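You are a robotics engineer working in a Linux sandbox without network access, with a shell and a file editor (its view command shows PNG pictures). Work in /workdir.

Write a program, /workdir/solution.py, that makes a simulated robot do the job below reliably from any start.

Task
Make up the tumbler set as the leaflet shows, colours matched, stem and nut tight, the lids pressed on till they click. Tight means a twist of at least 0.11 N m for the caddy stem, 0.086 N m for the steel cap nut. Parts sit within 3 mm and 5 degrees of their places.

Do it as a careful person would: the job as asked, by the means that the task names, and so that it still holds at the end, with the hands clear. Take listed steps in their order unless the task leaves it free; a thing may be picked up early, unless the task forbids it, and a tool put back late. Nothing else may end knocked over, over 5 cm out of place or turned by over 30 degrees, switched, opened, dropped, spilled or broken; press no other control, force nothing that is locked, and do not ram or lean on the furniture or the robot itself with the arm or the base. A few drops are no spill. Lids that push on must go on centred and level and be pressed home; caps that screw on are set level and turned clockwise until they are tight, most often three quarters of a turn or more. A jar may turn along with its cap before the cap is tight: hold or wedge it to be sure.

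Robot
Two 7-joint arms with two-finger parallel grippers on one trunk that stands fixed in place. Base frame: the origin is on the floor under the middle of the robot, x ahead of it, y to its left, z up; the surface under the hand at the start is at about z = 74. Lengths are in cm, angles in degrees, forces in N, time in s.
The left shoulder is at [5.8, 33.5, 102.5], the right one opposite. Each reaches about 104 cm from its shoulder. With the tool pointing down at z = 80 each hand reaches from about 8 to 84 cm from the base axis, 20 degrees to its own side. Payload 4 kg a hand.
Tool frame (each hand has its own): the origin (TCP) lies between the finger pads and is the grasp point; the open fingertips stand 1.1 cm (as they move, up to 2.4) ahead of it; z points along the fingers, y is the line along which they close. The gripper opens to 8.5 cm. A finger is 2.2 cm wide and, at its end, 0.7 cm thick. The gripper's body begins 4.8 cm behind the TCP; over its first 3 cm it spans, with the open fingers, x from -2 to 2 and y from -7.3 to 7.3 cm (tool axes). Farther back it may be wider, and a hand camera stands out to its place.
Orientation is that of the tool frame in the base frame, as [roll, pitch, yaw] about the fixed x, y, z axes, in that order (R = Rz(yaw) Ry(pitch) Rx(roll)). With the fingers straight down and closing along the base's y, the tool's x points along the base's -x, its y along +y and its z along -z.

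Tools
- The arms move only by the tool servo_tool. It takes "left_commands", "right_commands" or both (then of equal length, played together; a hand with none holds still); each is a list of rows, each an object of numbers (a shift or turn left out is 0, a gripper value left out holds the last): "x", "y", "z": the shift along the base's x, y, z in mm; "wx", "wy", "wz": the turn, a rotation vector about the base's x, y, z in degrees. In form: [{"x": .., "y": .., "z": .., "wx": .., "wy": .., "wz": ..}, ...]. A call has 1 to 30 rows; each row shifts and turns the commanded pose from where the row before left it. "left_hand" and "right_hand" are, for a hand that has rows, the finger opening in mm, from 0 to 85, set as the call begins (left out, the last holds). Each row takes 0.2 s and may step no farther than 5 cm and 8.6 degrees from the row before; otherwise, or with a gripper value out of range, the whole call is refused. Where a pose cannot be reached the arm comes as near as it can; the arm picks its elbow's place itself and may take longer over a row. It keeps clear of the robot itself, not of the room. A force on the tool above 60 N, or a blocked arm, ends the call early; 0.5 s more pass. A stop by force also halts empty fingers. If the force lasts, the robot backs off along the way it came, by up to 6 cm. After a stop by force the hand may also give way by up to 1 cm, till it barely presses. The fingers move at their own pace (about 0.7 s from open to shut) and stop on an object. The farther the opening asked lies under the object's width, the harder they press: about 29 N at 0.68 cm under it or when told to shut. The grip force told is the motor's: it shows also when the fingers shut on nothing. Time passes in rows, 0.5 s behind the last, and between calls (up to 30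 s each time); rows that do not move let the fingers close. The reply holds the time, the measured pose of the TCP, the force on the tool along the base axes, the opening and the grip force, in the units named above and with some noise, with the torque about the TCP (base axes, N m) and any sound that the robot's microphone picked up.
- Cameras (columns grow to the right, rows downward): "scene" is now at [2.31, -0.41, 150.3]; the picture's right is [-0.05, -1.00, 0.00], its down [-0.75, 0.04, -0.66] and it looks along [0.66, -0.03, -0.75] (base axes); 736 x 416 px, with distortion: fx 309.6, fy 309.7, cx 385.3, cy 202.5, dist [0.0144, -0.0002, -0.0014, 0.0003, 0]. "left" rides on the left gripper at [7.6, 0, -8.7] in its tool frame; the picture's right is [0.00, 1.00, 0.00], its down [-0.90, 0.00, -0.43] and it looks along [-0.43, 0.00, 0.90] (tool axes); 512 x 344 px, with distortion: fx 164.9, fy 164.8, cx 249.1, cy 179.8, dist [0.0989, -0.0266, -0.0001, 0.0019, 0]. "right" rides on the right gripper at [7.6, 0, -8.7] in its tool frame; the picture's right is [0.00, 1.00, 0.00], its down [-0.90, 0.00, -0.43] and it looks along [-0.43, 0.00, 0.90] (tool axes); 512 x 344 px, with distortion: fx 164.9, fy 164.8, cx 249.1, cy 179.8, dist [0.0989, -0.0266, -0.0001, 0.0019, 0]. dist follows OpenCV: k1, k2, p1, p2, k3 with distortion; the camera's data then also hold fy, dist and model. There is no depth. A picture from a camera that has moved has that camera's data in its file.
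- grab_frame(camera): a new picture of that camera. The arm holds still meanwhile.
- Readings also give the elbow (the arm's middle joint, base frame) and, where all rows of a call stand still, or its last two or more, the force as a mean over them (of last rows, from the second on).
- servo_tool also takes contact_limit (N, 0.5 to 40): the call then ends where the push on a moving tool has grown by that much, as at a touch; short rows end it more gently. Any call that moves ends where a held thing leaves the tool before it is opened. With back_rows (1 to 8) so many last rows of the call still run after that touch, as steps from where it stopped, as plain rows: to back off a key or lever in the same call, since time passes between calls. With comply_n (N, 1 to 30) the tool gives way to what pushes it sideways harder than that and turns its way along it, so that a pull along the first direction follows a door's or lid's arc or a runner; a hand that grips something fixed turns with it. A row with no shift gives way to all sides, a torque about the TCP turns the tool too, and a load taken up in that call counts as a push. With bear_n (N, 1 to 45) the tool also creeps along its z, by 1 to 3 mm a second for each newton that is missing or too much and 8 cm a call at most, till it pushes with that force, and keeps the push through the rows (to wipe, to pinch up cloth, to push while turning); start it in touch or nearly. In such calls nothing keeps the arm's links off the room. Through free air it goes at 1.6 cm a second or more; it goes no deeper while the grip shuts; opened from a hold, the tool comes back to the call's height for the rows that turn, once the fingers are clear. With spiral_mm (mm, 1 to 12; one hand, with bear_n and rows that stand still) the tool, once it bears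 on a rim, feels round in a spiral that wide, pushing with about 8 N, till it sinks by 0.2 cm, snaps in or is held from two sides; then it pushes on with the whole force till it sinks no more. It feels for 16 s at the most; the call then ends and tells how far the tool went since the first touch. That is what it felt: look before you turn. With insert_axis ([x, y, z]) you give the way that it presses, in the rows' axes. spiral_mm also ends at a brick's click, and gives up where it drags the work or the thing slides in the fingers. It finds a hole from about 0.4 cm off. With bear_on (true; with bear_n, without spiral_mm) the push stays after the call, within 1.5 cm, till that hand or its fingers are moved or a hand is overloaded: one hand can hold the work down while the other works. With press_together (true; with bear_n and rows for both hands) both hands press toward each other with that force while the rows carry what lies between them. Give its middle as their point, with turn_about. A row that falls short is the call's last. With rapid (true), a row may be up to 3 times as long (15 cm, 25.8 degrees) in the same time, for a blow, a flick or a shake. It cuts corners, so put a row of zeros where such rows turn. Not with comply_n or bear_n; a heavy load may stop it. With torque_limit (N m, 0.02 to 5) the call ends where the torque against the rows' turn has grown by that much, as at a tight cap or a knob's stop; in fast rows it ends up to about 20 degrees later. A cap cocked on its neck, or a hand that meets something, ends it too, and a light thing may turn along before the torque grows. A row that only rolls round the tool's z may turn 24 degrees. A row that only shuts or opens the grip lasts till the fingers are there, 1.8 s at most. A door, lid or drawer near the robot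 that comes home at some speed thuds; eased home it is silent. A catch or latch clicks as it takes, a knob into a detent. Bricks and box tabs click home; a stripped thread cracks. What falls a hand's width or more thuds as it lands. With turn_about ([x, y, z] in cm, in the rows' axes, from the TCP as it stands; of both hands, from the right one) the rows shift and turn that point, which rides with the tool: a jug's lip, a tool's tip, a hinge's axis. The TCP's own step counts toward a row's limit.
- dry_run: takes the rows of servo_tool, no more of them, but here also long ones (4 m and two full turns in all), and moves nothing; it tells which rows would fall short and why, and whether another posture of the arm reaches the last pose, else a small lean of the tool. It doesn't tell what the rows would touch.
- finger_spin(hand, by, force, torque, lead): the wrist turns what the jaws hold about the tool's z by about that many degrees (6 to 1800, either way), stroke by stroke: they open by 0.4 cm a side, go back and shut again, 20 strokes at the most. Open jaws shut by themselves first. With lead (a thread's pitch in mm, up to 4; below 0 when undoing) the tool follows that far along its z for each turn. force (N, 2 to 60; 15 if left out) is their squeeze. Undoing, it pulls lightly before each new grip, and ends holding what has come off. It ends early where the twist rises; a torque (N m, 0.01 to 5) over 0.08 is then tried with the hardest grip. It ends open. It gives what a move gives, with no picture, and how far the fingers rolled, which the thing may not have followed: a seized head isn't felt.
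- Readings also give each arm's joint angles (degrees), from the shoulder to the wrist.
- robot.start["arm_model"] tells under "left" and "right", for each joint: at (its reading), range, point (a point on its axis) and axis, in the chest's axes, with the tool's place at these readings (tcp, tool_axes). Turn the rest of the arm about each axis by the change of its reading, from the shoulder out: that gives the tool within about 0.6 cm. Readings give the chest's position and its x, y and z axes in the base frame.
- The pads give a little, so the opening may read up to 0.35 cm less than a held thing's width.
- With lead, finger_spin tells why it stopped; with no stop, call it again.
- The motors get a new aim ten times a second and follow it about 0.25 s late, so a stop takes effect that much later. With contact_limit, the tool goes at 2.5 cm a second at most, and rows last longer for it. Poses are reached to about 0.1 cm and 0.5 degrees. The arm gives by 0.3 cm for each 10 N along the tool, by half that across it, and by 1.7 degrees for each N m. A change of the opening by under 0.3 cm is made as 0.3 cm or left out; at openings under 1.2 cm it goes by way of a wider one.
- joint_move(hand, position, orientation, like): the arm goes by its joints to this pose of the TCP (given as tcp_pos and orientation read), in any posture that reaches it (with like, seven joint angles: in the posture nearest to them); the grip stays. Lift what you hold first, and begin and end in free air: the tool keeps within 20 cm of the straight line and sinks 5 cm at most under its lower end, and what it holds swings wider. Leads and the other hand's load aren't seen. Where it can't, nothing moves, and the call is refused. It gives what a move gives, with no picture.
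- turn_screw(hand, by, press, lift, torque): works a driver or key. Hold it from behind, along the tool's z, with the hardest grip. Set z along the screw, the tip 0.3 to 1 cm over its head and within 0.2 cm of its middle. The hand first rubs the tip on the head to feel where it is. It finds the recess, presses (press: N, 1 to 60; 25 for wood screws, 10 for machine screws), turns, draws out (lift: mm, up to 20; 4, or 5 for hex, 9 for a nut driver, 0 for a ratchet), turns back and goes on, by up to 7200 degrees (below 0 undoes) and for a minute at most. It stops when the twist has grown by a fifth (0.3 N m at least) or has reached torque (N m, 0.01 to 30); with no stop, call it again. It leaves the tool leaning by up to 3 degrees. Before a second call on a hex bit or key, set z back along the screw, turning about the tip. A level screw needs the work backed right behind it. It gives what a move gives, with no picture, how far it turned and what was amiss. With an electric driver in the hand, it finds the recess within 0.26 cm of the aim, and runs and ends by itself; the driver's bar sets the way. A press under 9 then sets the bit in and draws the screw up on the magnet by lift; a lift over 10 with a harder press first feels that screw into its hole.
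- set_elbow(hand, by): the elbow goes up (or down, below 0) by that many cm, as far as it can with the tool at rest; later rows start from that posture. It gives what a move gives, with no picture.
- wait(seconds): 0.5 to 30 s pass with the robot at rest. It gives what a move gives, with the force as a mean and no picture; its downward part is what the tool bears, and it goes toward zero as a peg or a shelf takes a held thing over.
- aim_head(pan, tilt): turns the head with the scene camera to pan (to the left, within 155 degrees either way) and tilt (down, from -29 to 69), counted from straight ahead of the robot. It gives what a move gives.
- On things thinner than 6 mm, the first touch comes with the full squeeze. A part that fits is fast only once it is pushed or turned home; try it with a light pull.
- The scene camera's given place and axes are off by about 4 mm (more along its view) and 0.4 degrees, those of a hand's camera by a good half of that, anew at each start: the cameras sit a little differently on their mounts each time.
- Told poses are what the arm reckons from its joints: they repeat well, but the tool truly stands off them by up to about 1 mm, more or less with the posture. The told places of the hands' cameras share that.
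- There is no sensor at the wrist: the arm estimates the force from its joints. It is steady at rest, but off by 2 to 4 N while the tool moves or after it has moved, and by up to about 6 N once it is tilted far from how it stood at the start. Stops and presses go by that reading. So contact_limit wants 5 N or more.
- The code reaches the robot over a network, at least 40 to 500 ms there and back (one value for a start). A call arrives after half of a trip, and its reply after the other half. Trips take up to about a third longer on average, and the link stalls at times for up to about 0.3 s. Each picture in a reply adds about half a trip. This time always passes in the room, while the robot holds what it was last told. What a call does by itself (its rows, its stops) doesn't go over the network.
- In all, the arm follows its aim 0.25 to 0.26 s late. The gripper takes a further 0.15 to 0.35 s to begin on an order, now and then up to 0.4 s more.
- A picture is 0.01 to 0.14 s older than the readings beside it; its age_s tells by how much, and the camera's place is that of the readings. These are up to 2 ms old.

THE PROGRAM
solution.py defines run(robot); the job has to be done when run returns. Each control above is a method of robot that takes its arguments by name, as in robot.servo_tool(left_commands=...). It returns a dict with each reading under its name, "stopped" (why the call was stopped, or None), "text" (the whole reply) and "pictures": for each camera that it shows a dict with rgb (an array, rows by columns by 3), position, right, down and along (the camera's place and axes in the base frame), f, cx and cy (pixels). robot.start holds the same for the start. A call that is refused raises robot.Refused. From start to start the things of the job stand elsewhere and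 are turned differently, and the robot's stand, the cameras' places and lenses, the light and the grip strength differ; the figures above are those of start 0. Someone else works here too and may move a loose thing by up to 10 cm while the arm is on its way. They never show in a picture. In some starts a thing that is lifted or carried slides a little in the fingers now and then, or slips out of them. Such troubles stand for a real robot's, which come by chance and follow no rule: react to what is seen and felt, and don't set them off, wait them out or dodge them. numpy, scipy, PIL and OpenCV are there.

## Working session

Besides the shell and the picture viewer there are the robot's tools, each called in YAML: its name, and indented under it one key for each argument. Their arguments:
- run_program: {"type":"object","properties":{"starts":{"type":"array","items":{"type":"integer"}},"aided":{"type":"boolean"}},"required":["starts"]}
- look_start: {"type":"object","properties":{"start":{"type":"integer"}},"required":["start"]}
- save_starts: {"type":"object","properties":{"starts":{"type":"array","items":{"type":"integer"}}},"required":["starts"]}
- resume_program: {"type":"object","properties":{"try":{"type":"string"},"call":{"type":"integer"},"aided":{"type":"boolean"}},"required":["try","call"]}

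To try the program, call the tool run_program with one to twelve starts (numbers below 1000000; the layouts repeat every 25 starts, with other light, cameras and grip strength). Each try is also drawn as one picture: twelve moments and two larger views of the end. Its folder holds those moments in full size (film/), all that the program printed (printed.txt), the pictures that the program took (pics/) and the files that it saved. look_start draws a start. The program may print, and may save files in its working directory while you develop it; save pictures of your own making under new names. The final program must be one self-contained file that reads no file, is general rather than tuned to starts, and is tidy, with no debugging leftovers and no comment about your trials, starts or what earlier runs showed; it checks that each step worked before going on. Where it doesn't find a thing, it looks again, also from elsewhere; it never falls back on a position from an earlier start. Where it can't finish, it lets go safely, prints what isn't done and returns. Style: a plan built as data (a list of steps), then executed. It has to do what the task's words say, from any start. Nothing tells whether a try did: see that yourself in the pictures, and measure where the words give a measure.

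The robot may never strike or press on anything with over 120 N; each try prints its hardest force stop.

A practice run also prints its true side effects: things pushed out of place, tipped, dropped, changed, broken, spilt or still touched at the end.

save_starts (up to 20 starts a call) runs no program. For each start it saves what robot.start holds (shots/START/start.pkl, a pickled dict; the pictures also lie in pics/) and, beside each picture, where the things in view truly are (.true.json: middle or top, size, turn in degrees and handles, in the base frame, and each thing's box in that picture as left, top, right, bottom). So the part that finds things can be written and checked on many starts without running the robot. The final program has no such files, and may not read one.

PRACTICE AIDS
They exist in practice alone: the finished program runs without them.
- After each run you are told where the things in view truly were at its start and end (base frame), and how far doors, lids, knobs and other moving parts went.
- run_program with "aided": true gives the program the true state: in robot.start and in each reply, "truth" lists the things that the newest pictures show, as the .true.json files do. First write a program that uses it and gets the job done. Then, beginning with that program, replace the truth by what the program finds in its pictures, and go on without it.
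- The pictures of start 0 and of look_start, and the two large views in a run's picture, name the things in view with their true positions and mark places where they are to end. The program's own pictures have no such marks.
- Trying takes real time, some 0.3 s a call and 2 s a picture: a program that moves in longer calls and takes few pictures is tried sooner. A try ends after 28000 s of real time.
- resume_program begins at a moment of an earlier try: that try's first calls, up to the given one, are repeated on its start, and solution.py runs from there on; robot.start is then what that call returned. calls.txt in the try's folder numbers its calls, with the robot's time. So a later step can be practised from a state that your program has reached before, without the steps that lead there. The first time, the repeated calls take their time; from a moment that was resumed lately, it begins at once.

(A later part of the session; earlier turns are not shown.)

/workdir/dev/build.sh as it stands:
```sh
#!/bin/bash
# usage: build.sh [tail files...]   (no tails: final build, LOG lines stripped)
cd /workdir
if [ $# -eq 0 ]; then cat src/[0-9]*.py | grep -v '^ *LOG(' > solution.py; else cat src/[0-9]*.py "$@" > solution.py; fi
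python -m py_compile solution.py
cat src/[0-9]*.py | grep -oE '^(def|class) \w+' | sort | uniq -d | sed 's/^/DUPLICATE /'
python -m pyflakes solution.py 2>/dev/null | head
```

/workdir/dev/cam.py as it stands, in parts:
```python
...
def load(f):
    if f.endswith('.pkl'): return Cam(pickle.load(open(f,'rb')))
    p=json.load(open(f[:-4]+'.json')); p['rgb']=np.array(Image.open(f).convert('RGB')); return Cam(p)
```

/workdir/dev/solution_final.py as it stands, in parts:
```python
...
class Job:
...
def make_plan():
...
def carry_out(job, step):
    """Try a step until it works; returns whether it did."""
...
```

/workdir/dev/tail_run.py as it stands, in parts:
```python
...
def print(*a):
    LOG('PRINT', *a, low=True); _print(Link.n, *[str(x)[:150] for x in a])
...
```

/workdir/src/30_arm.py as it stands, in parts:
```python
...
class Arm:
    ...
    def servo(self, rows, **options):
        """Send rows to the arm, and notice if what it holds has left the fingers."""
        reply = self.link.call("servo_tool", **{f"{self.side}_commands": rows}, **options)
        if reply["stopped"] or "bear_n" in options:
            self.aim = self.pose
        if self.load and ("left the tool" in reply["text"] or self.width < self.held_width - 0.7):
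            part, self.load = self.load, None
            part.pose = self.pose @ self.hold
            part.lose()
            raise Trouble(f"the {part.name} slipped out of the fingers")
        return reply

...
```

View /tmp/m.png

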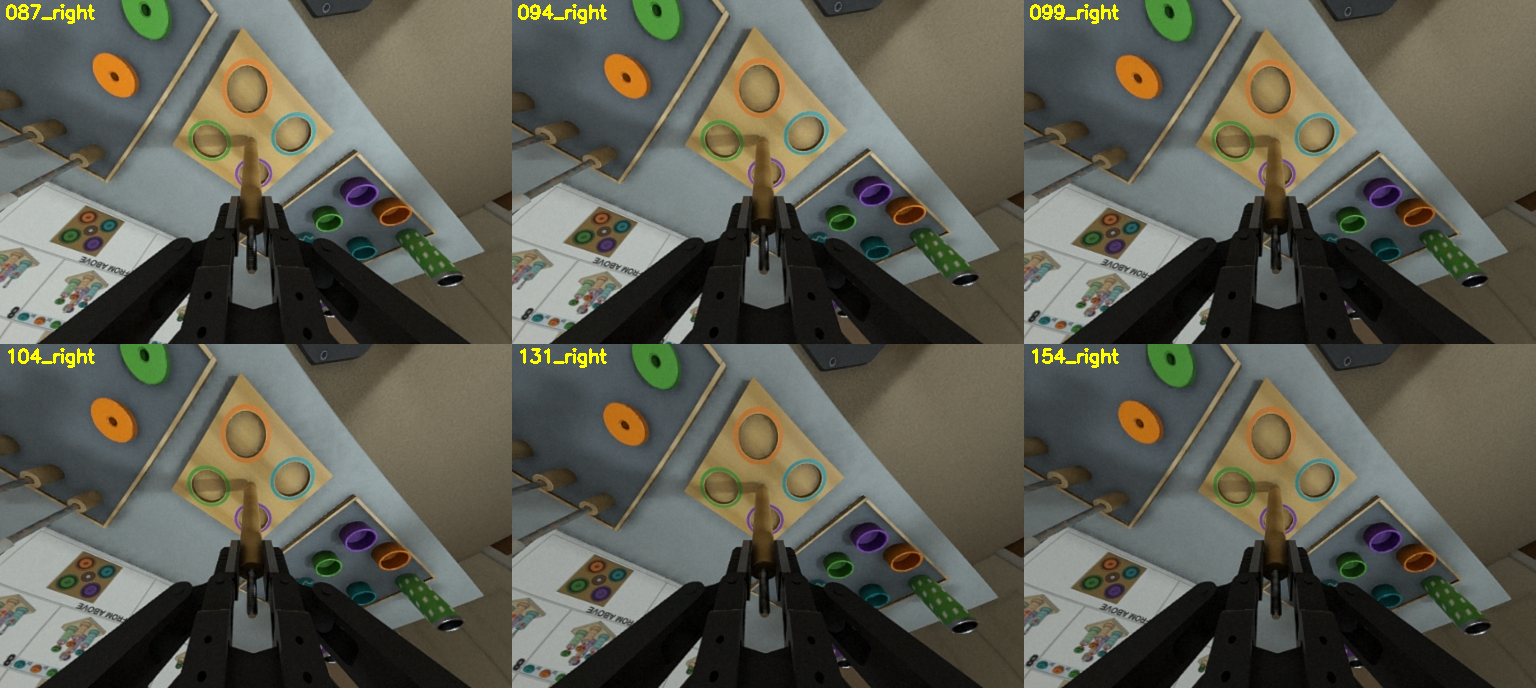

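```bash
cd /workdir && sed -n 720,1004p src/60_job.py; cat src/70_plan.py; cat dev/tail_run.py; cat dev/e_giveup.py
```

```text
            part.pose = Pose(foot)
        arm.jaws(width or opening(part))

    def put_down(self, arm, suits=lambda pose: True):
        """Set the held part down on a free spot, if possible upright and in a pose that suits."""
        def suitable(spot, tilt, stances):
            return suits(part.shape.resting(spot, stances[0].azimuth, tilt) if part.shape.slender else Pose(spot))

        part = arm.load
        landings = (landing for side in resting_sides(part) for fussy in (True, False)
                    for landing in islice(self.landings(arm, part, arm.hold, side), 40)
                    if not fussy or suitable(*landing))
        spot, tilt, stances = next((landing for landing in landings if self.way(arm, landing[2], HOVER)), [None] * 3)
        if spot is None:
            raise Trouble(f"there is no place to set the {part.name} down")
        azimuth = self.go(arm, stances, HOVER).azimuth
        self.measure_load(arm, arm.look(), slid=True)
        stance = Stance.holding(arm.hold, part.shape.resting(spot, azimuth, tilt), azimuth)
        LOG("put down", part.name, spot, round(tilt), stance.values, low=True)
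        arm.settle(stance.raised(HOVER), 0.15)
        arm.glide(stance.raised(-0.8), 0.1, contact_limit=5)
        part.pose = arm.pose @ arm.hold
        self.let_go(arm, np.r_[part.pose.pos[:2], spot[2]] if abs(tilt) < 30 and part.kind != "nut" else None)
        arm.rise(LIFT)

    # -- fitting

    def fitted(self, kind, well):
        """The part of a kind that is fitted at a well, or in the middle if that is None."""
        caddy = self.bench.caddy
        middle = caddy.pose.pos if well is None else caddy.pose.place(WELLS[well])
        return next((part for part in caddy.parts if part.kind == kind and flat(part.pose.pos - middle) < 2), None)

    def seat(self, kind, well):
        """Where the foot of a part is to end."""
        fitting, caddy = FITTINGS[kind], self.bench.caddy
        if fitting.base in SNUG:
            base = self.fitted(fitting.base, well)
            middle = base.pose.place(UP * (fitting.seat + fitting.depth - FITTINGS[base.kind].seat))
        else:
            middle = caddy.pose.pos if well is None else caddy.pose.place(WELLS[well])
        return np.r_[middle[:2], CADDY_TOP + fitting.seat]

    def part_for(self, kind, well):
        """The loose part that belongs at a well; of the straws, one that is in hand or astray, else the leftmost."""
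        bench = self.bench
        if kind != "straw":
            return bench.part(kind, None if well is None else bench.caddy.colours[well])
        straws = [straw for straw in bench.of_kind(kind) if straw not in bench.caddy.parts]
        return max(straws, key=lambda straw: (any(arm.load is straw for arm in self.arms),
                                              straw.studied or straw in bench.lost(),
                                              straw.pose.pos[1] if straw.pose else -math.inf))

    def measure_fitted(self, view, part, spread):
        """Measure a fitted part near its pose; returns whether it shows there."""
        freedom = Freedom((spread, spread, spread, 0.5, 0.5, 0.001))
        fit = measure([view], part, part.pose, freedom, self.bench.things(part), search=spread)
        LOG("fitted", part.name, fit.pose.pos - part.pose.pos, round(fit.pose.tilt, 1), round(fit.support, 2), fit.points, low=fit.support < 0.55 or np.linalg.norm(fit.pose.pos - part.pose.pos) > 0.25)
        if fit.good:
            part.pose = fit.pose
        return fit.good

    def find_foot(self, arm, lid, azimuth):
        """Hold a straw just over a lid, beside the hole, to see how it has swung between the pads."""
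        straw, foot = arm.load, Pose(lid.pose.place(UP * (lid.shape.height + 0.5)) + turn(UP * azimuth) @ [0.6, 1.1, 0])
        for _ in range(4):
            arm.settle(Stance.holding(arm.hold, foot, azimuth), 0.15)
            view = arm.look()
            pose = measure_foot(view, straw, lid)
            arm.hold = view.hand[0].inverse() @ pose
            LOG("foot", (pose.pos - straw.pose.pos) @ turn(UP * azimuth), round(lean_of(arm.hold)), low=True)
            if flat(pose.pos - straw.pose.pos) < 0.35:
                break

    def line_up(self, arm, well, azimuth, miss):
        """Measure the held part and its seat, and hold it just over that seat, off by `miss`."""
        part, fitting, view = arm.load, FITTINGS[arm.load.kind], arm.look()
        base = fitting.base and self.fitted(fitting.base, well)
        self.measure_load(arm, view, slid=True)
        if fitting.base in CUPS and self.bench.knocked_out(view, base):
            raise Trouble(f"the {base.name} has left its seat")
        if not self.bench.caddy_sighted(view):
            raise Trouble("the caddy is not where it was")
        if fitting.base in SNUG:
            self.measure_fitted(view, base, 0.08)
        if part.kind == "straw" and part.studied:
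            self.find_foot(arm, base, azimuth)
        seated = Stance.holding(arm.hold, Pose(self.seat(part.kind, well) + turn(UP * azimuth)[:, :2] @ miss), azimuth)
        arm.settle(seated.raised(fitting.depth + 0.4))
        return seated

    def lower(self, arm, seated):
        """Lower the held part onto its seat; returns whether it went in, and if not, lifts it again.

        The grip has so little play on the rod that it may have to feel for it. A cup that has begun to go in and
        binds is pushed on, since it would take a boot along if it were lifted. A part that meets nothing has missed,
        except for a straw, which would have met the lid.
        """
        def short():
            return arm.pose.pos[2] - seated.pos[2] - fitting.proud

        part, fitting = arm.load, FITTINGS[arm.load.kind]
        entered = seated.raised(max(fitting.depth - 1.0, fitting.proud - 0.5))
        if not arm.glide(entered, 0.15, contact_limit=6)["stopped"] and fitting.depth > 1.5:
            arm.glide(seated.raised(-0.4), 0.4, contact_limit=6)
        if part.kind == "grip" and short() > 0.8:
            arm.stay(2, bear_n=8, spiral_mm=8, insert_axis=[0, 0, -1])
        for force in CUP_PRESSES if part.kind in CUPS else ():
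            if 0.25 < short() < fitting.depth - 0.22:
                LOG("push on", part.name, round(short(), 2), force, low=True)
                arm.stay(8, bear_n=force, insert_axis=[0, 0, -1])
        LOG("lower", part.name, round(short(), 2), low=not -0.2 < short() < 0.2)
        if (short() > -0.3 or part.kind == "straw") and short() < min((fitting.depth - fitting.proud) / 2, 0.8):
            return True
        arm.rise(fitting.depth - fitting.proud - short() + HOVER)
        return False

    def insert(self, arm, well, rise):
        """Take the held part to its seat, leave it there, and see that it is in."""
        part = arm.load
        leaving = self.leavings(arm, part, arm.hold, self.seat(part.kind, well), rise, roll=arm.read("joint angles")[6])
        azimuth = self.go(arm, [stance for _, stance in leaving], rise).azimuth
        if not any(self.lower(arm, self.line_up(arm, well, azimuth, miss)) for miss in MISSES):
            self.put_down(arm)
            raise Trouble(f"the {part.name} does not go in")
        self.let_go(arm, self.seat(part.kind, well) + UP * FITTINGS[part.kind].proud)
        arm.rise(3.0)
        if part.kind != "nut" and not self.measure_fitted(arm.look(), part, 0.15):
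            part.lose()
            raise Trouble(f"the {part.name} is not in its seat")

    def fit(self, kind, well=None):
        """Bring a part to its seat; if the part that it goes into has been knocked out, that one first."""
        part, rise, base = self.part_for(kind, well), FITTINGS[kind].depth + HOVER, FITTINGS[kind].base
        if base and not self.fitted(base, well):
            self.fit(base, well)
        arm = self.fetch(part, self.seat(kind, well), rise)
        if arm:
            self.insert(arm, well, rise)
        self.bench.caddy.parts.append(part)

    def press_lid(self, well):
        """Press on the middle of a lid with the fingertips until it clicks."""
        lid = self.fitted("lid", well)
        arm = self.nearest_arm(lid.pose.pos)
        top = lid.pose.place(UP * lid.shape.height)
        stances = pressing_stances(top, PRESSING_WIDTH, (0, 8, 16))
        room = self.bench.room(lid, self.fitted("tumbler", well))
        found = reaches(room, arm, stances, PRESSING_WIDTH, 2.0, top, arm.read("joint angles")[6])
        arm.jaws(PRESSING_WIDTH)
        found = sorted(found, key=lambda entry: 0.04 * entry[1].lean - entry[0])
        stance = self.go(arm, [entry[1] for entry in found], 2.0)
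        self.check_caddy(arm)
        stance = stance.shifted(lid.pose.place(UP * lid.shape.height) - top)
        arm.settle(stance.raised(0.6), 0.15)
        for touch in LID_TOUCHES:
            arm.glide(stance.raised(-0.5), 0.15, contact_limit=touch)
            short = arm.pose.pos[2] - stance.pos[2]
            if short < 0.4:
                break
        for force in LID_PRESSES if abs(short) < 0.4 else ():
            if lid.clicked:
                break
            lid.clicked = "snap" in arm.stay(4, bear_n=force, insert_axis=[0, 0, -1])["text"]
            LOG("press", lid.name, round(short, 2), force, arm.read("force"), lid.clicked, low=lid.clicked)
        arm.rise(3.0)
        if not lid.clicked:
            raise Trouble(f"the {lid.name} does not click")

    # -- screwing

    def regrip(self, arm, part):
        """Wind the open hand back, and take the part on the caddy's middle again, upright and pressing on it."""
        def stance(rise):
            foot = self.bench.caddy.pose.pos + UP * (fitting.seat + rise)
            return Stance.holding(fitting.hold(0), Pose(foot), arm.stance.azimuth)

        fitting = FITTINGS[part.kind]
        arm.glide(stance(1.1 + fitting.proud))
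        arm.spin(150 + arm.chain.outward * arm.read("joint angles")[6])
        self.check_caddy(arm)
        arm.settle(stance(0.1))
        arm.spin(-8)
        arm.jaws(0)
        if arm.width < fitting.diameter - 0.5:
            self.bench.caddy.parts.remove(part)
            part.pose, part.last_seen = None, self.bench.caddy.pose.pos
        if abs(arm.width - fitting.diameter) > 0.3:
            arm.jaws(fitting.diameter + SLACK)
            raise Trouble(f"the {part.name} is not on its thread")
        arm.stay(3, bear_n=SCREW_PRESS)

    def stroke(self, arm, part):
        """Turn the held part clockwise, in short steps once the thread's free run is over, until something else gives.

        Returns how far the hand turned and what gave: "caddy" if that turned along, "grip" if the jaws slipped
        (at which the hand sinks faster than the thread), else None.
        """
        caddy, fitting, (pitch, free_run) = self.bench.caddy, FITTINGS[part.kind], THREADS[part.kind]
        yaw, turned, heights = caddy.pose.yaw, 0.0, [arm.pose.pos[2]]
        while turned < STROKE - SHORT_STEP:
            step = np.clip(free_run - part.turned, SHORT_STEP, min(LONG_STEP, STROKE - turned))
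            azimuth = arm.stance.azimuth
            arm.spin(-step, bear_n=SCREW_PRESS, torque_limit=0.5)
            step_made = max((azimuth - arm.stance.azimuth + 10) % 360 - 10, 5)
            turned, part.turned = turned + step_made, part.turned + step_made
            heights = (heights[-5:] if step == SHORT_STEP else heights[-1:]) + [arm.pose.pos[2] + pitch * turned / 360]
            proud = max(fitting.proud - pitch * part.turned / 360, 0)
            part.pose = Pose(caddy.pose.pos + UP * (fitting.seat + proud))
            self.check_caddy(arm)
            LOG("   turned", round(part.turned), round(heights[0] - heights[-1], 2), round(wrap(yaw - caddy.pose.yaw), 1), arm.read("wrist_torque")[2], arm.width, arm.read("grasp_force"))
            if wrap(yaw - caddy.pose.yaw) > 4:
                return turned, "caddy"
            if heights[0] - heights[-1] > (0.1 if step == SHORT_STEP else 0.2):
                return turned, "grip"
        return turned, None

    def screw_down(self, kind):
        """Turn a part on its thread until it is tight.

        The wrist's torque reading is too rough to tell. But it takes about twice the asked twist to make the
        pressed-down caddy turn along, or to make the hardest grip slip; a slip counts once it comes again at once.
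        """
        if not self.fitted(kind, None):
            self.fit(kind)
        part, fitting, slipped = self.fitted(kind, None), FITTINGS[kind], False
        if part.pose.pos[0] > WORKING_X + 4:
            self.draw_caddy_near(self.nearest_arm(part.pose.pos))
        stances = [Stance.holding(fitting.hold(0), Pose(part.pose.pos), azimuth) for azimuth in range(0, 360, 30)]
        arm = max(self.arms, key=lambda arm: min(arm.chain.ease(stances[0].raised(3)), 2)
                  - flat(arm.pose.pos - part.pose.pos) / 100)
        arm.jaws(fitting.diameter + SLACK)
        if flat(arm.pose.pos - part.pose.pos) > 2:
            self.go(arm, sorted(stances, key=lambda stance: abs(arm.chain.roll(stance))), LIFT)
        for _ in range(16):
            self.regrip(arm, part)
            turned, gave = self.stroke(arm, part)
            arm.jaws(fitting.diameter + SLACK)
            arm.rise(1.0)
            LOG("stroke", kind, round(part.turned), gave, low=gave)
            if gave == "caddy" or gave and slipped and turned < 7 * SHORT_STEP:
                break
            slipped = gave == "grip"
        else:
            raise Trouble(f"the {kind} does not get tight")
        arm.rise(3.0)
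        if part.turned < THREADS[kind][1]:
            raise Trouble(f"the {kind} binds before it is down on its seat")
        part.pose = Pose(self.seat(kind, None))

    # -- getting clear

    def back_off(self):
        """Let go of anything that is not a load, and lift the hands clear; high if it is not known where a thing is."""
        for arm in self.arms:
            arm.aim = arm.pose
            if not arm.load and arm.read("grasp_force") > 5 and arm.width > 0.2:
                arm.jaws(min(arm.width + SLACK, OPEN))
            if self.bench.room(arm.load).gap(arm.hand, arm.stance) < 1.5 and arm.chain.ease(arm.stance.raised(3)) > 0:
                arm.rise(3.0)
            roll = arm.read("joint angles")[6]
            unwound = replace(arm.stance, azimuth=arm.stance.azimuth + arm.chain.outward * math.copysign(30, roll))
            if abs(roll) > 168 and self.bench.room(arm.load).gap(arm.hand, unwound) > 1.0:
                arm.glide(unwound)
            rise = CLEAR_HEIGHT - arm.pose.pos[2]
            if (self.bench.lost() or self.bench.caddy.missed) and rise > 1:
                self.go(arm, [Stance.of(arm.aim).raised(share * rise) for share in (1, 0.7, 0.4, 0)])

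    def recover(self, trouble):
        """Get ready to try a step again; if a hand was held up, things are not where they were thought to be."""
        self.back_off()
        if self.bench.caddy.missed:
            self.find_caddy_again()
        if isinstance(trouble, Blocked) and all(arm.mount for arm in self.arms):
            for arm in self.arms:
                self.look_over(arm)

    def withdraw(self):
        """Let go, set down whatever a hand still carries, and take both hands aside."""
        self.back_off()
        for arm in self.arms:
            if arm.load:
                self.put_down(arm)
        for arm in self.arms:
            self.park(arm)


# ----------------------------------------------------------------------------------------------
# The plan
# ----------------------------------------------------------------------------------------------

@dataclass(frozen=True)
class Step:
    aim: str
    action: object
    arguments: tuple = ()


WELL_NAMES = ("far left", "far right", "near right", "near left")
TRIES = 6


def make_plan():
    plan = [Step("find the kit and draw the caddy near", Job.get_bearings),
            Step("set the stem on its stud", Job.fit, ("stem",)),
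            Step("screw the stem tight", Job.screw_down, ("stem",)),
            Step("slide the grip on", Job.fit, ("grip",)),
            Step("set the cap nut on", Job.fit, ("nut",)),
            Step("screw the cap nut tight", Job.screw_down, ("nut",))]
    for kind in ("boot", "tumbler", "lid", "straw"):
        for well, name in enumerate(WELL_NAMES):
            plan.append(Step(f"put the {name} {kind} in", Job.fit, (kind, well)))
            if kind == "lid":
                plan.append(Step(f"press the {name} lid till it clicks", Job.press_lid, (well,)))
    return plan + [Step("take the hands away", Job.withdraw)]


def carry_out(job, step):
    """Try a step until it works; returns whether it did."""
    setback = None
    for _ in range(TRIES):
        try:
            if setback:
                job.recover(setback)
            step.action(job, *step.arguments)
            return True
        except Trouble as trouble:
            setback = trouble
            print(f"{step.aim}: {trouble}")
    return False


def run(robot):
    job, plan = Job(robot), make_plan()
    for index, step in enumerate(plan):
        if not carry_out(job, step):
            job.bench.caddy.missed = False
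            carry_out(job, plan[-1])
            print("Not done:", "; ".join(left.aim for left in plan[index:]))
            return
    print("The tumbler set is made up.")

# ---------------- dev helpers -----------------
import pickle, time, io, os
np.set_printoptions(precision=2, suppress=True, linewidth=200)
_LOG = open('log.txt', 'a'); _print = print; ROBOT = [object()]; Link.n = 0; CLOCK = [0]
def LOG(*a, low=False):
    _print('!' if low else ' ', Link.n, round(CLOCK[0]), *a, file=_LOG, flush=True)
def print(*a):
    LOG('PRINT', *a, low=True); _print(Link.n, *[str(x)[:150] for x in a])
_call = Link.call
def _logged(self, control, **k):
    r = _call(self, control, **k); Link.n += 1; CLOCK[0] = r.get('clock', CLOCK[0])
    if control != 'grab_frame':
        h = k.get('hand') or ('left' if 'left_commands' in k else 'right')
        extra = [l for l in r['text'].split('\n') if not l.startswith(('clock', 'left_', 'right_', 'chest', 'head', 'truth')) and 'joints allow' not in l]
        opts = {a: b for a, b in k.items() if not a.endswith('commands') and a not in ('hand', 'like', 'position', 'orientation')}
        txt = '|'.join(extra).replace('; the commanded pose now lies on the row\'s line, as far along as the tool got', '').replace('the force on the tool changed by as much as was asked', 'touch')[:170]
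        LOG('    .', control[:5], h[0], opts or '', r[h + '_tcp_pos'], 'F', r[h + '_force'], 'w', r[h + '_width'], r[h + '_grasp_force'], txt, low=bool(txt) and not txt.endswith(('touch', 'snap')))
    return r
Link.call = _logged
KINDS = ('Job', 'Bench', 'Arm', 'Link', 'Chain', 'Pose', 'Part', 'Caddy', 'Stance', 'View', 'Band')
class _P(pickle.Pickler):
    def persistent_id(self, o):
        if o is ROBOT[0]: return 'robot'
        if isinstance(o, type) and globals().get(o.__name__) is o and o.__name__ in KINDS: return o.__name__
class _U(pickle.Unpickler):
    def persistent_load(self, n): return ROBOT[0] if n == 'robot' else globals()[n]
def dump(o, name):
    with open(name, 'wb') as f: _P(f).dump(o)
def undump(name):
    with open(name, 'rb') as f: return _U(f).load()
def checkpoint(job, tag):
    job.link.readings.pop('pictures', None); job.n = Link.n; dump(job, f'ck_{tag}.pkl'); LOG('CHECKPOINT', tag)
def restore(robot, path):
    ROBOT[0] = robot; job = undump('/workdir/runs/' + path); Link.n = job.n; JOB[0] = job; return job
JOB = [None]; _look = Arm.look
def _saved_look(arm):
    v = _look(arm)
    dump(dict(pic=arm.link.readings['pictures'][arm.side], mount=arm.mount, balance=arm.balance, hand=v.hand, bench=JOB[0].bench, load=arm.load, hold=arm.hold, truth=arm.link.readings.get('truth')), f'v{Link.n:03d}.pkl')
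    return v
Arm.look = _saved_look
_carry_out = carry_out
def carry_out(job, step):
    JOB[0] = job; ROBOT[0] = job.link.robot; k = make_plan().index(step)
    checkpoint(job, f'{k:02d}'); LOG('STEP', k, step.aim, 'cpu', round(time.process_time()))
    return _carry_out(job, step)
def go_on(robot, path, last=99):
    job = restore(robot, path)
    for step in make_plan()[int(path[-6:-4]):last + 1]:
        if not carry_out(job, step): print('gave up'); break
    return job

_study = Job.study
def _logged_study(job, part, place):
    r = _study(job, part, place)
    for t in job.link.readings.get('truth') or []:
        if part.kind in t['name'] and (part.colour in t['name'] or part.colour not in COLOURS): LOG('   truth', t['centre'], t.get('tilt'), low=True)
    return r
Job.study = _logged_study

_grip = Job.grip
def _bad_grip(job, arm, part, stance):
    _grip(job, arm, part, stance)
    if job.giveup and part.kind == 'grip':
        raise Trouble('injected')
Job.grip = _bad_grip
_init = Job.__init__
def _init2(job, robot):
    _init(job, robot)
    t = [t for t in robot.start['truth'] if t['name'] == 'tumbler caddy'][0]
    job.giveup = t['centre'][1] > 3
Job.__init__ = _init2
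```

```bash
cd /workdir && ls runs/060_start71 | head; sed -n 60,175p runs/060_start71/calls.txt | tr '\n' ';' | sed 's/servo_tool/s/g; s/grab_frame/G/g'; python - <<'EOF'
import json,glob,numpy as np
for f in sorted(glob.glob('/workdir/runs/060_start71/pics/*_right.json')):
    n=int(f.split('/')[-1][:3])
    if 70<n<200:
        d=json.load(open(f)); print(n,np.round(d['position'],2),np.round(d['along'],3),np.round(d['right'],3))
EOF
```

```text
calls.txt
film
film.png
pics
printed.txt
solution.py
60 118.6 s s;61 120.2 s s;62 121.5 s s;63 121.8 s G;64 124.7 s s;65 130.0 s s;66 131.5 s set_elbow;67 133.1 s s;68 133.4 s G;69 135.2 s s;70 136.8 s s;71 138.4 s s;72 140.0 s s;73 141.2 s s;74 141.5 s G;75 143.3 s s;76 145.1 s s;77 146.3 s s;78 146.6 s G;79 148.4 s s;80 150.0 s s;81 151.9 s s;82 153.1 s s;83 153.3 s G;84 155.1 s s;85 156.7 s s;86 158.2 s s;87 159.8 s s;88 161.0 s s;89 162.7 s s;90 164.2 s s;91 164.5 s G;92 166.3 s s;93 168.3 s s;94 169.4 s s;95 169.7 s G;96 171.6 s s;97 173.1 s s;98 174.7 s s;99 176.5 s s;100 177.7 s s;101 177.9 s G;102 179.8 s s;103 181.3 s s;104 183.2 s s;105 184.4 s s;106 184.6 s G;107 186.4 s s;108 188.1 s s;109 189.7 s s;110 191.4 s s;111 192.4 s s;112 192.6 s G;113 194.5 s s;114 196.8 s s;115 198.0 s s;116 198.3 s G;117 200.1 s s;118 201.7 s s;119 203.2 s s;120 204.9 s s;121 205.8 s s;122 206.1 s G;123 208.0 s s;124 209.5 s s;125 211.6 s s;126 212.8 s s;127 213.1 s G;128 214.9 s s;129 216.5 s s;130 218.0 s s;131 219.8 s s;132 220.9 s s;133 225.4 s s;134 226.8 s set_elbow;135 228.4 s s;136 228.7 s G;137 230.5 s s;138 233.6 s s;139 234.9 s s;140 236.7 s s;141 240.2 s s;142 241.5 s s;143 243.2 s s;144 243.4 s G;145 245.4 s s;146 247.6 s s;147 249.1 s s;148 250.7 s s;149 252.3 s s;150 253.8 s s;151 254.1 s G;152 257.0 s s;153 260.7 s s;154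 262.3 s s;155 262.5 s G;156 264.4 s s;157 265.9 s s;158 267.5 s s;159 270.1 s s;160 271.5 s s;161 273.0 s s;162 273.3 s G;163 274.4 s s;164 275.5 s s;165 276.7 s s;166 277.0 s G;167 278.7 s s;168 280.2 s s;169 281.8 s s;170 282.8 s s;171 284.4 s s;172 285.7 s s;173 288.9 s s;174 289.1 s G;175 293.7 s s;72 [ 65.03 -33.29 100.43] [ 0.55  -0.005 -0.835] [ 0.007  1.    -0.002]
81 [ 65.22 -33.32  96.41] [ 0.55   0.002 -0.835] [0.006 1.    0.007]
87 [ 51.19  -0.66 100.63] [ 0.424  0.352 -0.835] [-0.644  0.766 -0.004]
94 [ 51.2   -0.59 100.57] [ 0.427  0.348 -0.835] [-0.637  0.771 -0.004]
99 [ 51.27  -0.57 100.66] [ 0.414  0.349 -0.84 ] [-0.642  0.766  0.002]
100 [ 68.22 -19.2   97.81] [ 0.432 -0.567 -0.702] [ 0.794  0.608 -0.003]
100 [ 68.27 -19.44  93.97] [ 0.431 -0.561 -0.707] [0.794 0.608 0.002]
101 [ 43.23  11.73 107.  ] [ 0.694 -0.126 -0.709] [ 0.174  0.985 -0.004]
101 [43.28 11.63 98.08] [ 0.701 -0.122 -0.703] [0.177 0.984 0.005]
104 [ 51.28  -0.53 100.66] [ 0.414  0.35  -0.84 ] [-0.643  0.766  0.002]
114 [ 51.14  -0.49 100.7 ] [ 0.422  0.344 -0.839] [-0.638  0.77  -0.005]
118 [ 51.24  -0.51 100.73] [ 0.414  0.343 -0.843] [-0.637  0.771  0.   ]
125 [ 51.34  -0.48 100.86] [ 0.405  0.339 -0.849] [-0.644  0.765 -0.002]
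131 [ 51.32  -0.11 100.92] [ 0.401  0.335 -0.853] [-0.637  0.771  0.003]
137 [ 51.07  -0.27 101.08] [ 0.385  0.328 -0.862] [-0.641  0.768  0.006]
142 [ 51.26  -0.29 100.9 ] [ 0.406  0.337 -0.85 ] [-0.642  0.767 -0.002]
149 [ 51.08  -0.12 101.08] [ 0.388  0.321 -0.864] [-0.641  0.768 -0.002]
154 [ 51.42  -0.11 100.98] [ 0.405  0.334 -0.851] [-0.642  0.767 -0.005]
165 [ 45.64 -20.03  98.66] [ 0.506  0.086 -0.858] [-0.168  0.986 -0.   ]
174 [ 46.44 -20.04 101.34] [ 0.429  0.078 -0.9  ] [-0.174  0.985  0.002]
181 [ 46.55 -19.98  97.46] [ 0.429  0.077 -0.9  ] [-0.175  0.985  0.001]
186 [ 50.78   2.72 101.67] [ 0.409  0.146 -0.901] [-0.337  0.942 -0.001]
194 [ 50.64   2.68 102.41] [ 0.415  0.147 -0.898] [-0.337  0.942 -0.002]
198 [ 51.13   1.78 100.55] [ 0.383  0.194 -0.903] [-0.446  0.895  0.002]
```

```bash
cd /workdir && cat > dev/e_first.py <<'EOF'

def run(robot):
    job, plan = Job(robot), make_plan()
    for step in plan[:2]:
        if not carry_out(job, step):
            print('gave up'); return
    print('first steps done')
EOF
bash dev/build.sh dev/tail_run.py dev/e_first.py
```

```text
(no output)
```

run_program:
  starts: [61,71]
  aided: true

```text
start 61: the program ran to its end; ended at 150 s after 76 calls; force stops 0; side effects: none; picture: runs/062_start61/film.png
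truly, at the start (base frame, cm): tumbler caddy middle [67.6, 0.0, 75.6], turned -90.0 degrees; teal silicone boot middle [62.6, 30.9, 75.9], turned -77.0 degrees; teal tumbler middle [69.5, 25.2, 79.3], turned -103.0 degrees; steel straw middle [74.0, -16.8, 81.7], turned -93.0 degrees; orange silicone boot middle [53.2, 37.7, 75.9], turned 56.0 degrees; orange tumbler middle [76.1, 25.5, 79.3], turned -90.0 degrees; steel straw middle [73.7, -22.0, 81.7], turned -93.0 degrees; green silicone boot middle [60.9, 22.5, 75.9], turned -90.0 degrees; green tumbler middle [64.6, 40.0, 79.3], turned 110.0 degrees; steel straw middle [73.5, -27.2, 81.7], turned -93.0 degrees; purple silicone boot middle [53.0, 23.2, 75.9], turned -13.0 degrees; purple tumbler middle [76.1, 32.3, 79.3], turned -78.0 degrees; steel straw middle [73.2, -32.4, 81.7], turned -93.0 degrees; round caddy grip middle [66.8, -32.2, 75.5], turned -175.0 degrees; teal tumbler lid middle [56.4, -30.8, 75.4], turned 170.0 degrees; orange tumbler lid middle [64.6, -16.6, 75.4], turned 87.0 degrees
truly, at the end (base frame, cm): tumbler caddy middle [58.0, 0.1, 75.6], turned -90.0 degrees; teal silicone boot middle [62.6, 30.9, 75.9], turned -77.0 degrees; teal tumbler middle [69.5, 25.2, 79.3], turned -103.0 degrees; steel straw middle [74.0, -16.8, 81.7], turned -93.0 degrees; orange silicone boot middle [53.2, 37.7, 75.9], turned 56.0 degrees; orange tumbler middle [76.1, 25.5, 79.3], turned -90.0 degrees; steel straw middle [73.7, -22.0, 81.7], turned -93.0 degrees; green silicone boot middle [60.9, 22.5, 75.9], turned -90.0 degrees; green tumbler middle [64.6, 40.0, 79.3], turned 110.0 degrees; steel straw middle [73.5, -27.2, 81.7], turned -93.0 degrees; purple silicone boot middle [53.0, 23.2,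 75.9], turned -13.0 degrees; purple tumbler middle [76.1, 32.3, 79.3], turned -78.0 degrees; steel straw middle [73.2, -32.4, 81.7], turned -93.0 degrees; round caddy grip middle [66.8, -32.2, 75.5], turned -175.0 degrees; teal tumbler lid middle [56.4, -30.8, 75.4], turned 170.0 degrees; orange tumbler lid middle [64.6, -16.6, 75.4], turned 87.0 degrees
76 first steps done

start 71: the program ran to its end; ended at 146 s after 74 calls; force stops 0; side effects: none; picture: runs/062_start71/film.png
truly, at the start (base frame, cm): tumbler caddy middle [67.6, 5.0, 75.6], turned -90.0 degrees; teal silicone boot middle [61.7, 40.7, 75.9], turned -162.0 degrees; teal tumbler middle [68.4, 30.5, 79.3], turned -90.0 degrees; steel straw middle [76.0, -11.9, 81.7], turned -95.0 degrees; orange silicone boot middle [52.1, 34.4, 75.9], turned 92.0 degrees; orange tumbler middle [76.1, 30.5, 79.3], turned -90.0 degrees; steel straw middle [75.5, -17.1, 81.7], turned -95.0 degrees; green silicone boot middle [60.9, 27.5, 75.9], turned -90.0 degrees; green tumbler middle [53.4, 45.1, 79.3], turned -24.0 degrees; steel straw middle [75.1, -22.3, 81.7], turned -95.0 degrees; purple silicone boot middle [53.3, 25.9, 75.9], turned 133.0 degrees; purple tumbler middle [74.9, 42.7, 79.3], turned -31.0 degrees; steel straw middle [74.6, -27.5, 81.7], turned -95.0 degrees; round caddy grip middle [64.5, -41.1, 74.9], turned -41.0 degrees; teal tumbler lid middle [65.0, -31.8, 75.4], turned 104.0 degrees; orange tumbler lid middle [62.9, -12.3, 75.4], turned -95.0 degrees
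truly, at the end (base frame, cm): tumbler caddy middle [58.0, 4.9, 75.6], turned -90.0 degrees; teal silicone boot middle [61.7, 40.7, 75.9], turned -162.0 degrees; teal tumbler middle [68.4, 30.5, 79.3], turned -90.0 degrees; steel straw middle [76.0, -12.0, 81.7], turned -95.0 degrees; orange silicone boot middle [52.1, 34.4, 75.9], turned 92.0 degrees; orange tumbler middle [76.1, 30.5, 79.3], turned -90.0 degrees; steel straw middle [75.5, -17.2, 81.7], turned -95.0 degrees; green silicone boot middle [60.9, 27.5, 75.9], turned -90.0 degrees; green tumbler middle [53.4, 45.1, 79.3], turned -24.0 degrees; steel straw middle [75.0, -22.4, 81.7], turned -95.0 degrees; purple silicone boot middle [53.3, 25.9, 75.9], turned 133.0 degrees; purple tumbler middle [74.9, 42.7, 79.3], turned -31.0 degrees; steel straw middle [74.6, -27.5, 81.7], turned -95.0 degrees; round caddy grip middle [64.5, -41.1, 74.9], turned -41.0 degrees; teal tumbler lid middle [64.9, -31.8, 75.4], turned 104.0 degrees; orange tumbler lid middle [62.9, -12.3, 75.4], turned -95.0 degrees
74 first steps done
```

```bash
cd /workdir && head -8 runs/062_start61/log.txt | cut -c1-200; echo ...; sed -n '/STEP 1/,$p' runs/062_start71/log.txt | cut -c1-190; echo; sed -n '/STEP 1/,$p' runs/062_start61/log.txt | grep -v '     \. ' | cut -c1-190
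```

```text
  0 0 CHECKPOINT 00
  0 0 STEP 0 find the kit and draw the caddy near cpu 1
  1 15     . joint l  [42.05, 52.02, 103.96] F [-0.9, 1.0, -1.1] w 8.53 0.1 
  2 18     . set_e r {'by': -4.217601381800733} [43.22, -15.81, 109.68] F [-1.9, -0.5, 2.3] w 8.53 0.1 
  3 21     . servo r  [41.94, -52.0, 104.02] F [-2.0, 1.2, 0.7] w 8.53 0.1 
  4 21 holders [73.9 39.8 74.6] [0.04 0.01 0.   0.18]
  4 21 holders [ 72.46 -15.58  74.6 ] [0.86 0.9  0.94 0.92]
  4 21 route right [[42, -52, 104, 135, 0, 0], [63, -4, 92, 171, 4, 0], [64, -1, 88, 180, 5, 0]]
...
  51 100 STEP 1 set the stem on its stud cpu 10
  52 105     . servo r {'right_hand': 85.0} [41.83, -52.01, 104.07] F [2.0, -2.1, -0.1] w 8.53 0.1 
  53 108     . servo l  [41.93, 52.04, 103.95] F [0.3, -1.1, 0.1] w 8.53 0.0 
  53 108 route right [[42, -52, 104, 135, 0, 0], [74, -33, 93, 181, 8, 0]]
  54 112     . servo r  [73.74, -33.26, 92.87] F [1.3, -0.5, 0.3] w 8.53 0.1 
  55 113     . servo r  [73.73, -33.29, 92.87] F [1.5, -0.5, 0.2] w 8.53 0.1 
  56 113 sight stem [0.01 0.02 0.  ] 0.0 0.93
  57 116     . servo r {'right_hand': 36.0} [73.73, -33.3, 92.88] F [1.5, -0.3, 0.3] w 3.56 0.1 
  58 118     . servo r {'contact_limit': 10} [73.77, -33.32, 89.37] F [-0.4, 0.2, 0.3] w 3.56 0.1 
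  59 119     . servo r  [73.79, -33.28, 88.89] F [1.2, -0.8, -0.5] w 3.56 0.0 
  60 121     . servo r  [73.88, -33.3, 88.81] F [1.4, -0.2, 1.5] w 3.56 0.1 
  61 122     . servo r  [74.02, -33.28, 88.89] F [1.2, -0.5, 1.1] w 3.56 0.0 
  62 124     . servo r {'right_hand': 0.0} [74.02, -33.28, 88.9] F [1.2, -0.4, 1.2] w 1.81 38.0 
  62 124 grip stem right [  73.93  -33.28   88.84 -179.41    8.     -0.  ] 1.81 38.0
  63 124 load stem 0.93 92 [-0.01  0.02  0.  ] 0.06
  64 127     . servo r  [73.87, -33.26, 92.89] F [0.5, -0.9, 0.8] w 1.81 37.8 
  64 127 route right [[74, -33, 93, -179, 8, 0], [72, -32, 93, -184, 8, 0], [58, 5, 93, -140, 8, 0]]
  65 133     . servo r  [57.83, 5.09, 92.97] F [0.3, -1.2, 0.0] w 1.81 37.8 
  66 134     . set_e r {'by': 3.4050471159332574} [57.8, 5.09, 92.98] F [1.6, 0.1, 0.0] w 1.81 37.2 
  67 136     . servo r  [57.91, 5.03, 93.16] F [0.9, -0.5, 0.6] w 1.81 37.8 
  68 136 load stem 0.82 92 [ 0.17 -0.01  0.03] 0.66
  68 136   far 0.8 96 [ 0.33 -0.02 -0.51] 1.16
  68 136 caddy 0 [ 0.    0.01 -0.  ] -0.4 1.0 174
  69 138     . servo r  [57.85, 4.99, 92.05] F [2.1, 0.0, -0.9] w 1.81 37.5 
  70 139     . servo r  [57.9, 5.01, 91.95] F [1.4, -0.2, 0.5] w 1.81 37.5 
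  71 142     . servo r {'contact_limit': 6} [57.85, 4.98, 90.9] F [0.8, -0.5, 5.8] w 1.81 38.0 
  71 142 lower stem 0.03
  72 144     . servo r {'right_hand': 36.0} [57.85, 4.97, 90.9] F [1.2, 0.1, 1.3] w 3.64 0.1 
  73 146     . servo r  [57.87, 5.05, 93.59] F [-0.2, -0.5, 0.3] w 3.64 0.1 
  74 146 fitted stem [ 0.04 -0.   -0.02] 0.1 0.82 158
! 74 146 PRINT first steps done

  48 101 STEP 1 set the stem on its stud cpu 9
  50 108 route right [[42, -52, 104, 135, 0, 0], [68, -39, 97, 134, 8, 0], [73, -38, 93, 132, 8, 0]]
  53 113 sight stem [-0.1  -0.01 -0.  ] 0.0 0.8
  59 123 grip stem right [ 72.86 -38.32  88.84 132.27   8.     0.  ] 1.8 24.1
  60 123 load stem 0.95 92 [-0.05  0.03 -0.  ] 0.08
  61 126 route right [[73, -38, 93, 132, 8, 0], [71, -37, 93, 128, 8, 0], [58, 0, 93, 180, 8, 0]]
  64 133 load stem 0.86 92 [ 0.09 -0.03  0.02] 0.55
  64 133   far 0.85 88 [ 0.58 -0.04  0.55] 3.81
  64 133 caddy 0 [-0.02 -0.01 -0.  ] 0.3 0.99 178
! 67 138 lower stem 0.74
  69 139 load stem 0.91 92 [-0.07 -0.01 -0.01] 0.9
  69 139   far 0.9 88 [ 0.42 -0.01  0.53] 3.13
  69 139 caddy 0 [ 0.02 -0.02 -0.  ] 0.3 1.0 177
  73 147 lower stem 0.02
  76 150 fitted stem [ 0.13  0.05 -0.1 ] 0.2 0.82 156
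! 76 150 PRINT first steps done
```

```bash
cd /workdir && cat dev/lib.py; ls runs/062_start71 | tr '\n' ' '; cat runs/060_start71/pics/099_right.json | head -50; grep -n "class View" -A60 src/10_head.py src/20_vision.py | head -100
```

```text
import glob, json, pickle, sys, time
import numpy as np
from PIL import Image, ImageDraw
exec(''.join(open(f).read() for f in sorted(glob.glob('/workdir/src/[0-8]*.py'))),globals())
def LOG(*a,low=False):
    if VERBOSE[0]: print(*a)
VERBOSE=[0]
np.set_printoptions(precision=2,suppress=True,linewidth=170)
def pic(f):
    if f.endswith('.pkl'): return pickle.load(open(f,'rb'))
    p=json.load(open(f[:-4]+'.json')); p['rgb']=np.array(Image.open(f).convert('RGB')); return p
NOM=Pose(np.array([7.58,0,-8.7]),np.array([[0,1,0],[-0.9028,0,-0.43],[-0.43,0,0.9028]]).T)
def handview(f,mount=None,width=8.5):
    p=pic(f); v=View(p,mount); v.hand=(v.told@NOM.inverse(),width); return v
def truth(s):
    th={}
    for c in ['scene','left','right']:
        for t in json.load(open(f'/workdir/shots/{s%25}/pics/000_{c}.true.json'))['things']:
            th[(t['name'],tuple(t['centre']))]=t
    out={}
    for (n,c),t in th.items():
        w=n.split(); k={'tumbler caddy':'caddy','steel straw':'straw','round caddy grip':'grip'}.get(n) or w[0]+' '+w[-1]
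        out.setdefault(k,[]).append(np.array([c[0],c[1],t['foot_top_z'][0],t['yaw']]))
    return out
def draw(view,items,scale=3,box=None):
    im=Image.fromarray(view.image.astype(np.uint8)); im=im.resize((im.width*scale,im.height*scale),Image.BICUBIC); d=ImageDraw.Draw(im); allp=[]
    for thing,pose,others in items:
        _,px,_=view.edges(thing,pose,others); allp.append(px)
        for u,v in (px+.5)*scale: d.rectangle([u-.5,v-.5,u+.5,v+.5],fill=(255,0,0))
    if isinstance(box,str):
        a=np.concatenate(allp)
        if not len(a): return im
        box=np.r_[a.min(0)-12,a.max(0)+12]
    return im.crop(tuple(int(b*scale) for b in box)) if box is not None else im
def sheet(ims,out,cols,cell=None):
    if cell: 
        ims=[m.resize((max(1,int(m.width*min(cell/m.width,cell/m.height))),max(1,int(m.height*min(cell/m.width,cell/m.height)))),Image.LANCZOS) for m in ims]
    w=max(m.width for m in ims);h=max(m.height for m in ims); W=Image.new('RGB',(w*cols,h*((len(ims)+cols-1)//cols)))
    for i,m in enumerate(ims): W.paste(m,((i%cols)*w,(i//cols)*h))
    W.save(out)
KINDS = ('Room','Hand','Job', 'Bench', 'Arm', 'Link', 'Chain', 'Pose', 'Part', 'Caddy', 'Stance', 'View', 'Band')
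class _U(pickle.Unpickler):
    def persistent_load(self, n): return None if n == 'robot' else globals()[n]
def undump(name): return _U(open(name,'rb')).load()
def saved(f):
    d=undump(f); v=View(d['pic'],d['mount'],d['hand'],d['balance']); return v,d

class _P(pickle.Pickler):
    def persistent_id(self, o):
        if isinstance(o, type) and globals().get(o.__name__) is o and o.__name__ in KINDS: return o.__name__
def dump(o, name):
    with open(name, 'wb') as f: _P(f).dump(o)
calls.txt ck_00.pkl ck_01.pkl film film.png log.txt pics printed.txt solution.py v008.pkl v012.pkl v015.pkl v018.pkl v022.pkl v026.pkl v033.pkl v037.pkl v041.pkl v044.pkl v047.pkl v051.pkl v056.pkl v063.pkl v068.pkl v074.pkl {"position": [51.27, -0.57, 100.66], "right": [-0.6423, 0.7665, 0.002], "down": [0.6449, 0.539, 0.5419], "along": [0.4143, 0.3493, -0.8405], "f": 164.9, "cx": 249.1, "cy": 179.8, "fy": 164.8, "dist": [0.0989, -0.0266, -0.0001, 0.0019, 0], "model": "radial", "age_s": 0.019}src/20_vision.py:11:class View:
src/20_vision.py-12-    """One picture with its camera. `mount` corrects the told camera pose; `hand` is (tool pose, opening)."""
src/20_vision.py-13-
src/20_vision.py-14-    def __init__(self, picture, mount=None, hand=None, balance=None):
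src/20_vision.py-15-        self.image = picture["rgb"].astype(np.float32)
src/20_vision.py-16-        left, _, right = np.linalg.svd(np.array([picture["right"], picture["down"], picture["along"]], float).T)
src/20_vision.py-17-        self.told = Pose(np.array(picture["position"], float), left @ right)
src/20_vision.py-18-        self.pose = self.told @ mount if mount else self.told
src/20_vision.py-19-        self.focal = np.array([picture["f"], picture.get("fy", picture["f"])])
src/20_vision.py-20-        self.centre = np.array([picture["cx"], picture["cy"]])
src/20_vision.py-21-        self.lens = np.array(picture.get("dist", np.zeros(5)), float)
src/20_vision.py-22-        self.hand = hand
src/20_vision.py-23-        self.smooth = cv2.GaussianBlur(self.image, (0, 0), 0.7)
src/20_vision.py-24-        table = self.read(self.smooth, grid(np.arange(46.0, 84), np.arange(-55.0, 50), [TABLE]))
src/20_vision.py-25-        evened = table / (cast_of(table) if balance is None else balance)
src/20_vision.py-26-        greys = table[(evened.min(axis=1) > 45) & (np.ptp(evened, axis=1) < 0.3 * evened.max(axis=1))]
src/20_vision.py-27-        if len(greys) < 20:
src/20_vision.py-28-            greys = np.full((1, 3), 120.0)
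src/20_vision.py-29-        self.balance = cast_of(greys) if balance is None else balance
src/20_vision.py-30-        evened = self.smooth / self.balance / np.median(greys)
src/20_vision.py-31-        evened = np.where(self.smooth > 250, evened.max(axis=2, keepdims=True), evened)  # glare has no colour
src/20_vision.py-32-        self.hsv = cv2.cvtColor(evened.astype(np.float32), cv2.COLOR_RGB2HSV)
src/20_vision.py-33-        soft = cv2.GaussianBlur(self.image, (0, 0), 1.0)
src/20_vision.py-34-        self.slopes = [cv2.Sobel(soft, cv2.CV_32F, 1 - k, k, scale=0.125) for k in (0, 1)]
src/20_vision.py-35-
src/20_vision.py-36-    @property
src/20_vision.py-37-    def eye(self):
src/20_vision.py-38-        return self.pose.pos
src/20_vision.py-39-
src/20_vision.py-40-    def project(self, points):
src/20_vision.py-41-        """The pixels of points; those far outside the lens's field land outside the picture."""
src/20_vision.py-42-        local = self.pose.local(points)
src/20_vision.py-43-        plane = local[..., :2] / np.maximum(local[..., 2:], 1e-3)
src/20_vision.py-44-        x, y = plane[..., 0], plane[..., 1]
src/20_vision.py-45-        square = np.minimum(x * x + y * y, 3.6)
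src/20_vision.py-46-        k1, k2, p1, p2, k3 = self.lens
src/20_vision.py-47-        radial = 1 + square * (k1 + square * (k2 + square * k3))
src/20_vision.py-48-        tangential = np.stack([2 * p1 * x * y + p2 * (square + 2 * x * x),
src/20_vision.py-49-                               2 * p2 * x * y + p1 * (square + 2 * y * y)], axis=-1)
src/20_vision.py-50-        bent = plane * radial[..., None] + np.where(square[..., None] < 3.6, tangential, 0)
src/20_vision.py-51-        return np.clip(bent * self.focal + self.centre, -1e4, 1e4)
src/20_vision.py-52-
src/20_vision.py-53-    @staticmethod
src/20_vision.py-54-    def sample(image, pixels, method=cv2.INTER_LINEAR):
src/20_vision.py-55-        """The image's values at an array of pixels."""
src/20_vision.py-56-        listed = np.asarray(pixels, np.float32).reshape(-1, 2)
src/20_vision.py-57-        padded = np.concatenate([listed, np.zeros((1024 - len(listed) % 1024, 2), np.float32)])
src/20_vision.py-58-        values = cv2.remap(image, padded.reshape(-1, 1024, 2), None, method)
src/20_vision.py-59-        return values.reshape(-1, *image.shape[2:])[:len(listed)].reshape(pixels.shape[:-1] + image.shape[2:])
src/20_vision.py-60-
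src/20_vision.py-61-    def read(self, image, points):
src/20_vision.py-62-        return self.sample(image, self.project(points))
src/20_vision.py-63-
src/20_vision.py-64-    def tint(self, colour):
src/20_vision.py-65-        """For each pixel, from 0 to 1, how well it has that colour."""
src/20_vision.py-66-        share = np.ones(self.hsv.shape[:2], np.float32)
src/20_vision.py-67-        for channel, ((low, high), ramp) in enumerate(zip(TINTS[colour], (5.0, 0.1, 0.15))):
src/20_vision.py-68-            value = self.hsv[..., channel]
src/20_vision.py-69-            share *= np.clip(np.minimum(value - low, high - value) / ramp + 0.5, 0, 1)
src/20_vision.py-70-        return share
src/20_vision.py-71-
```

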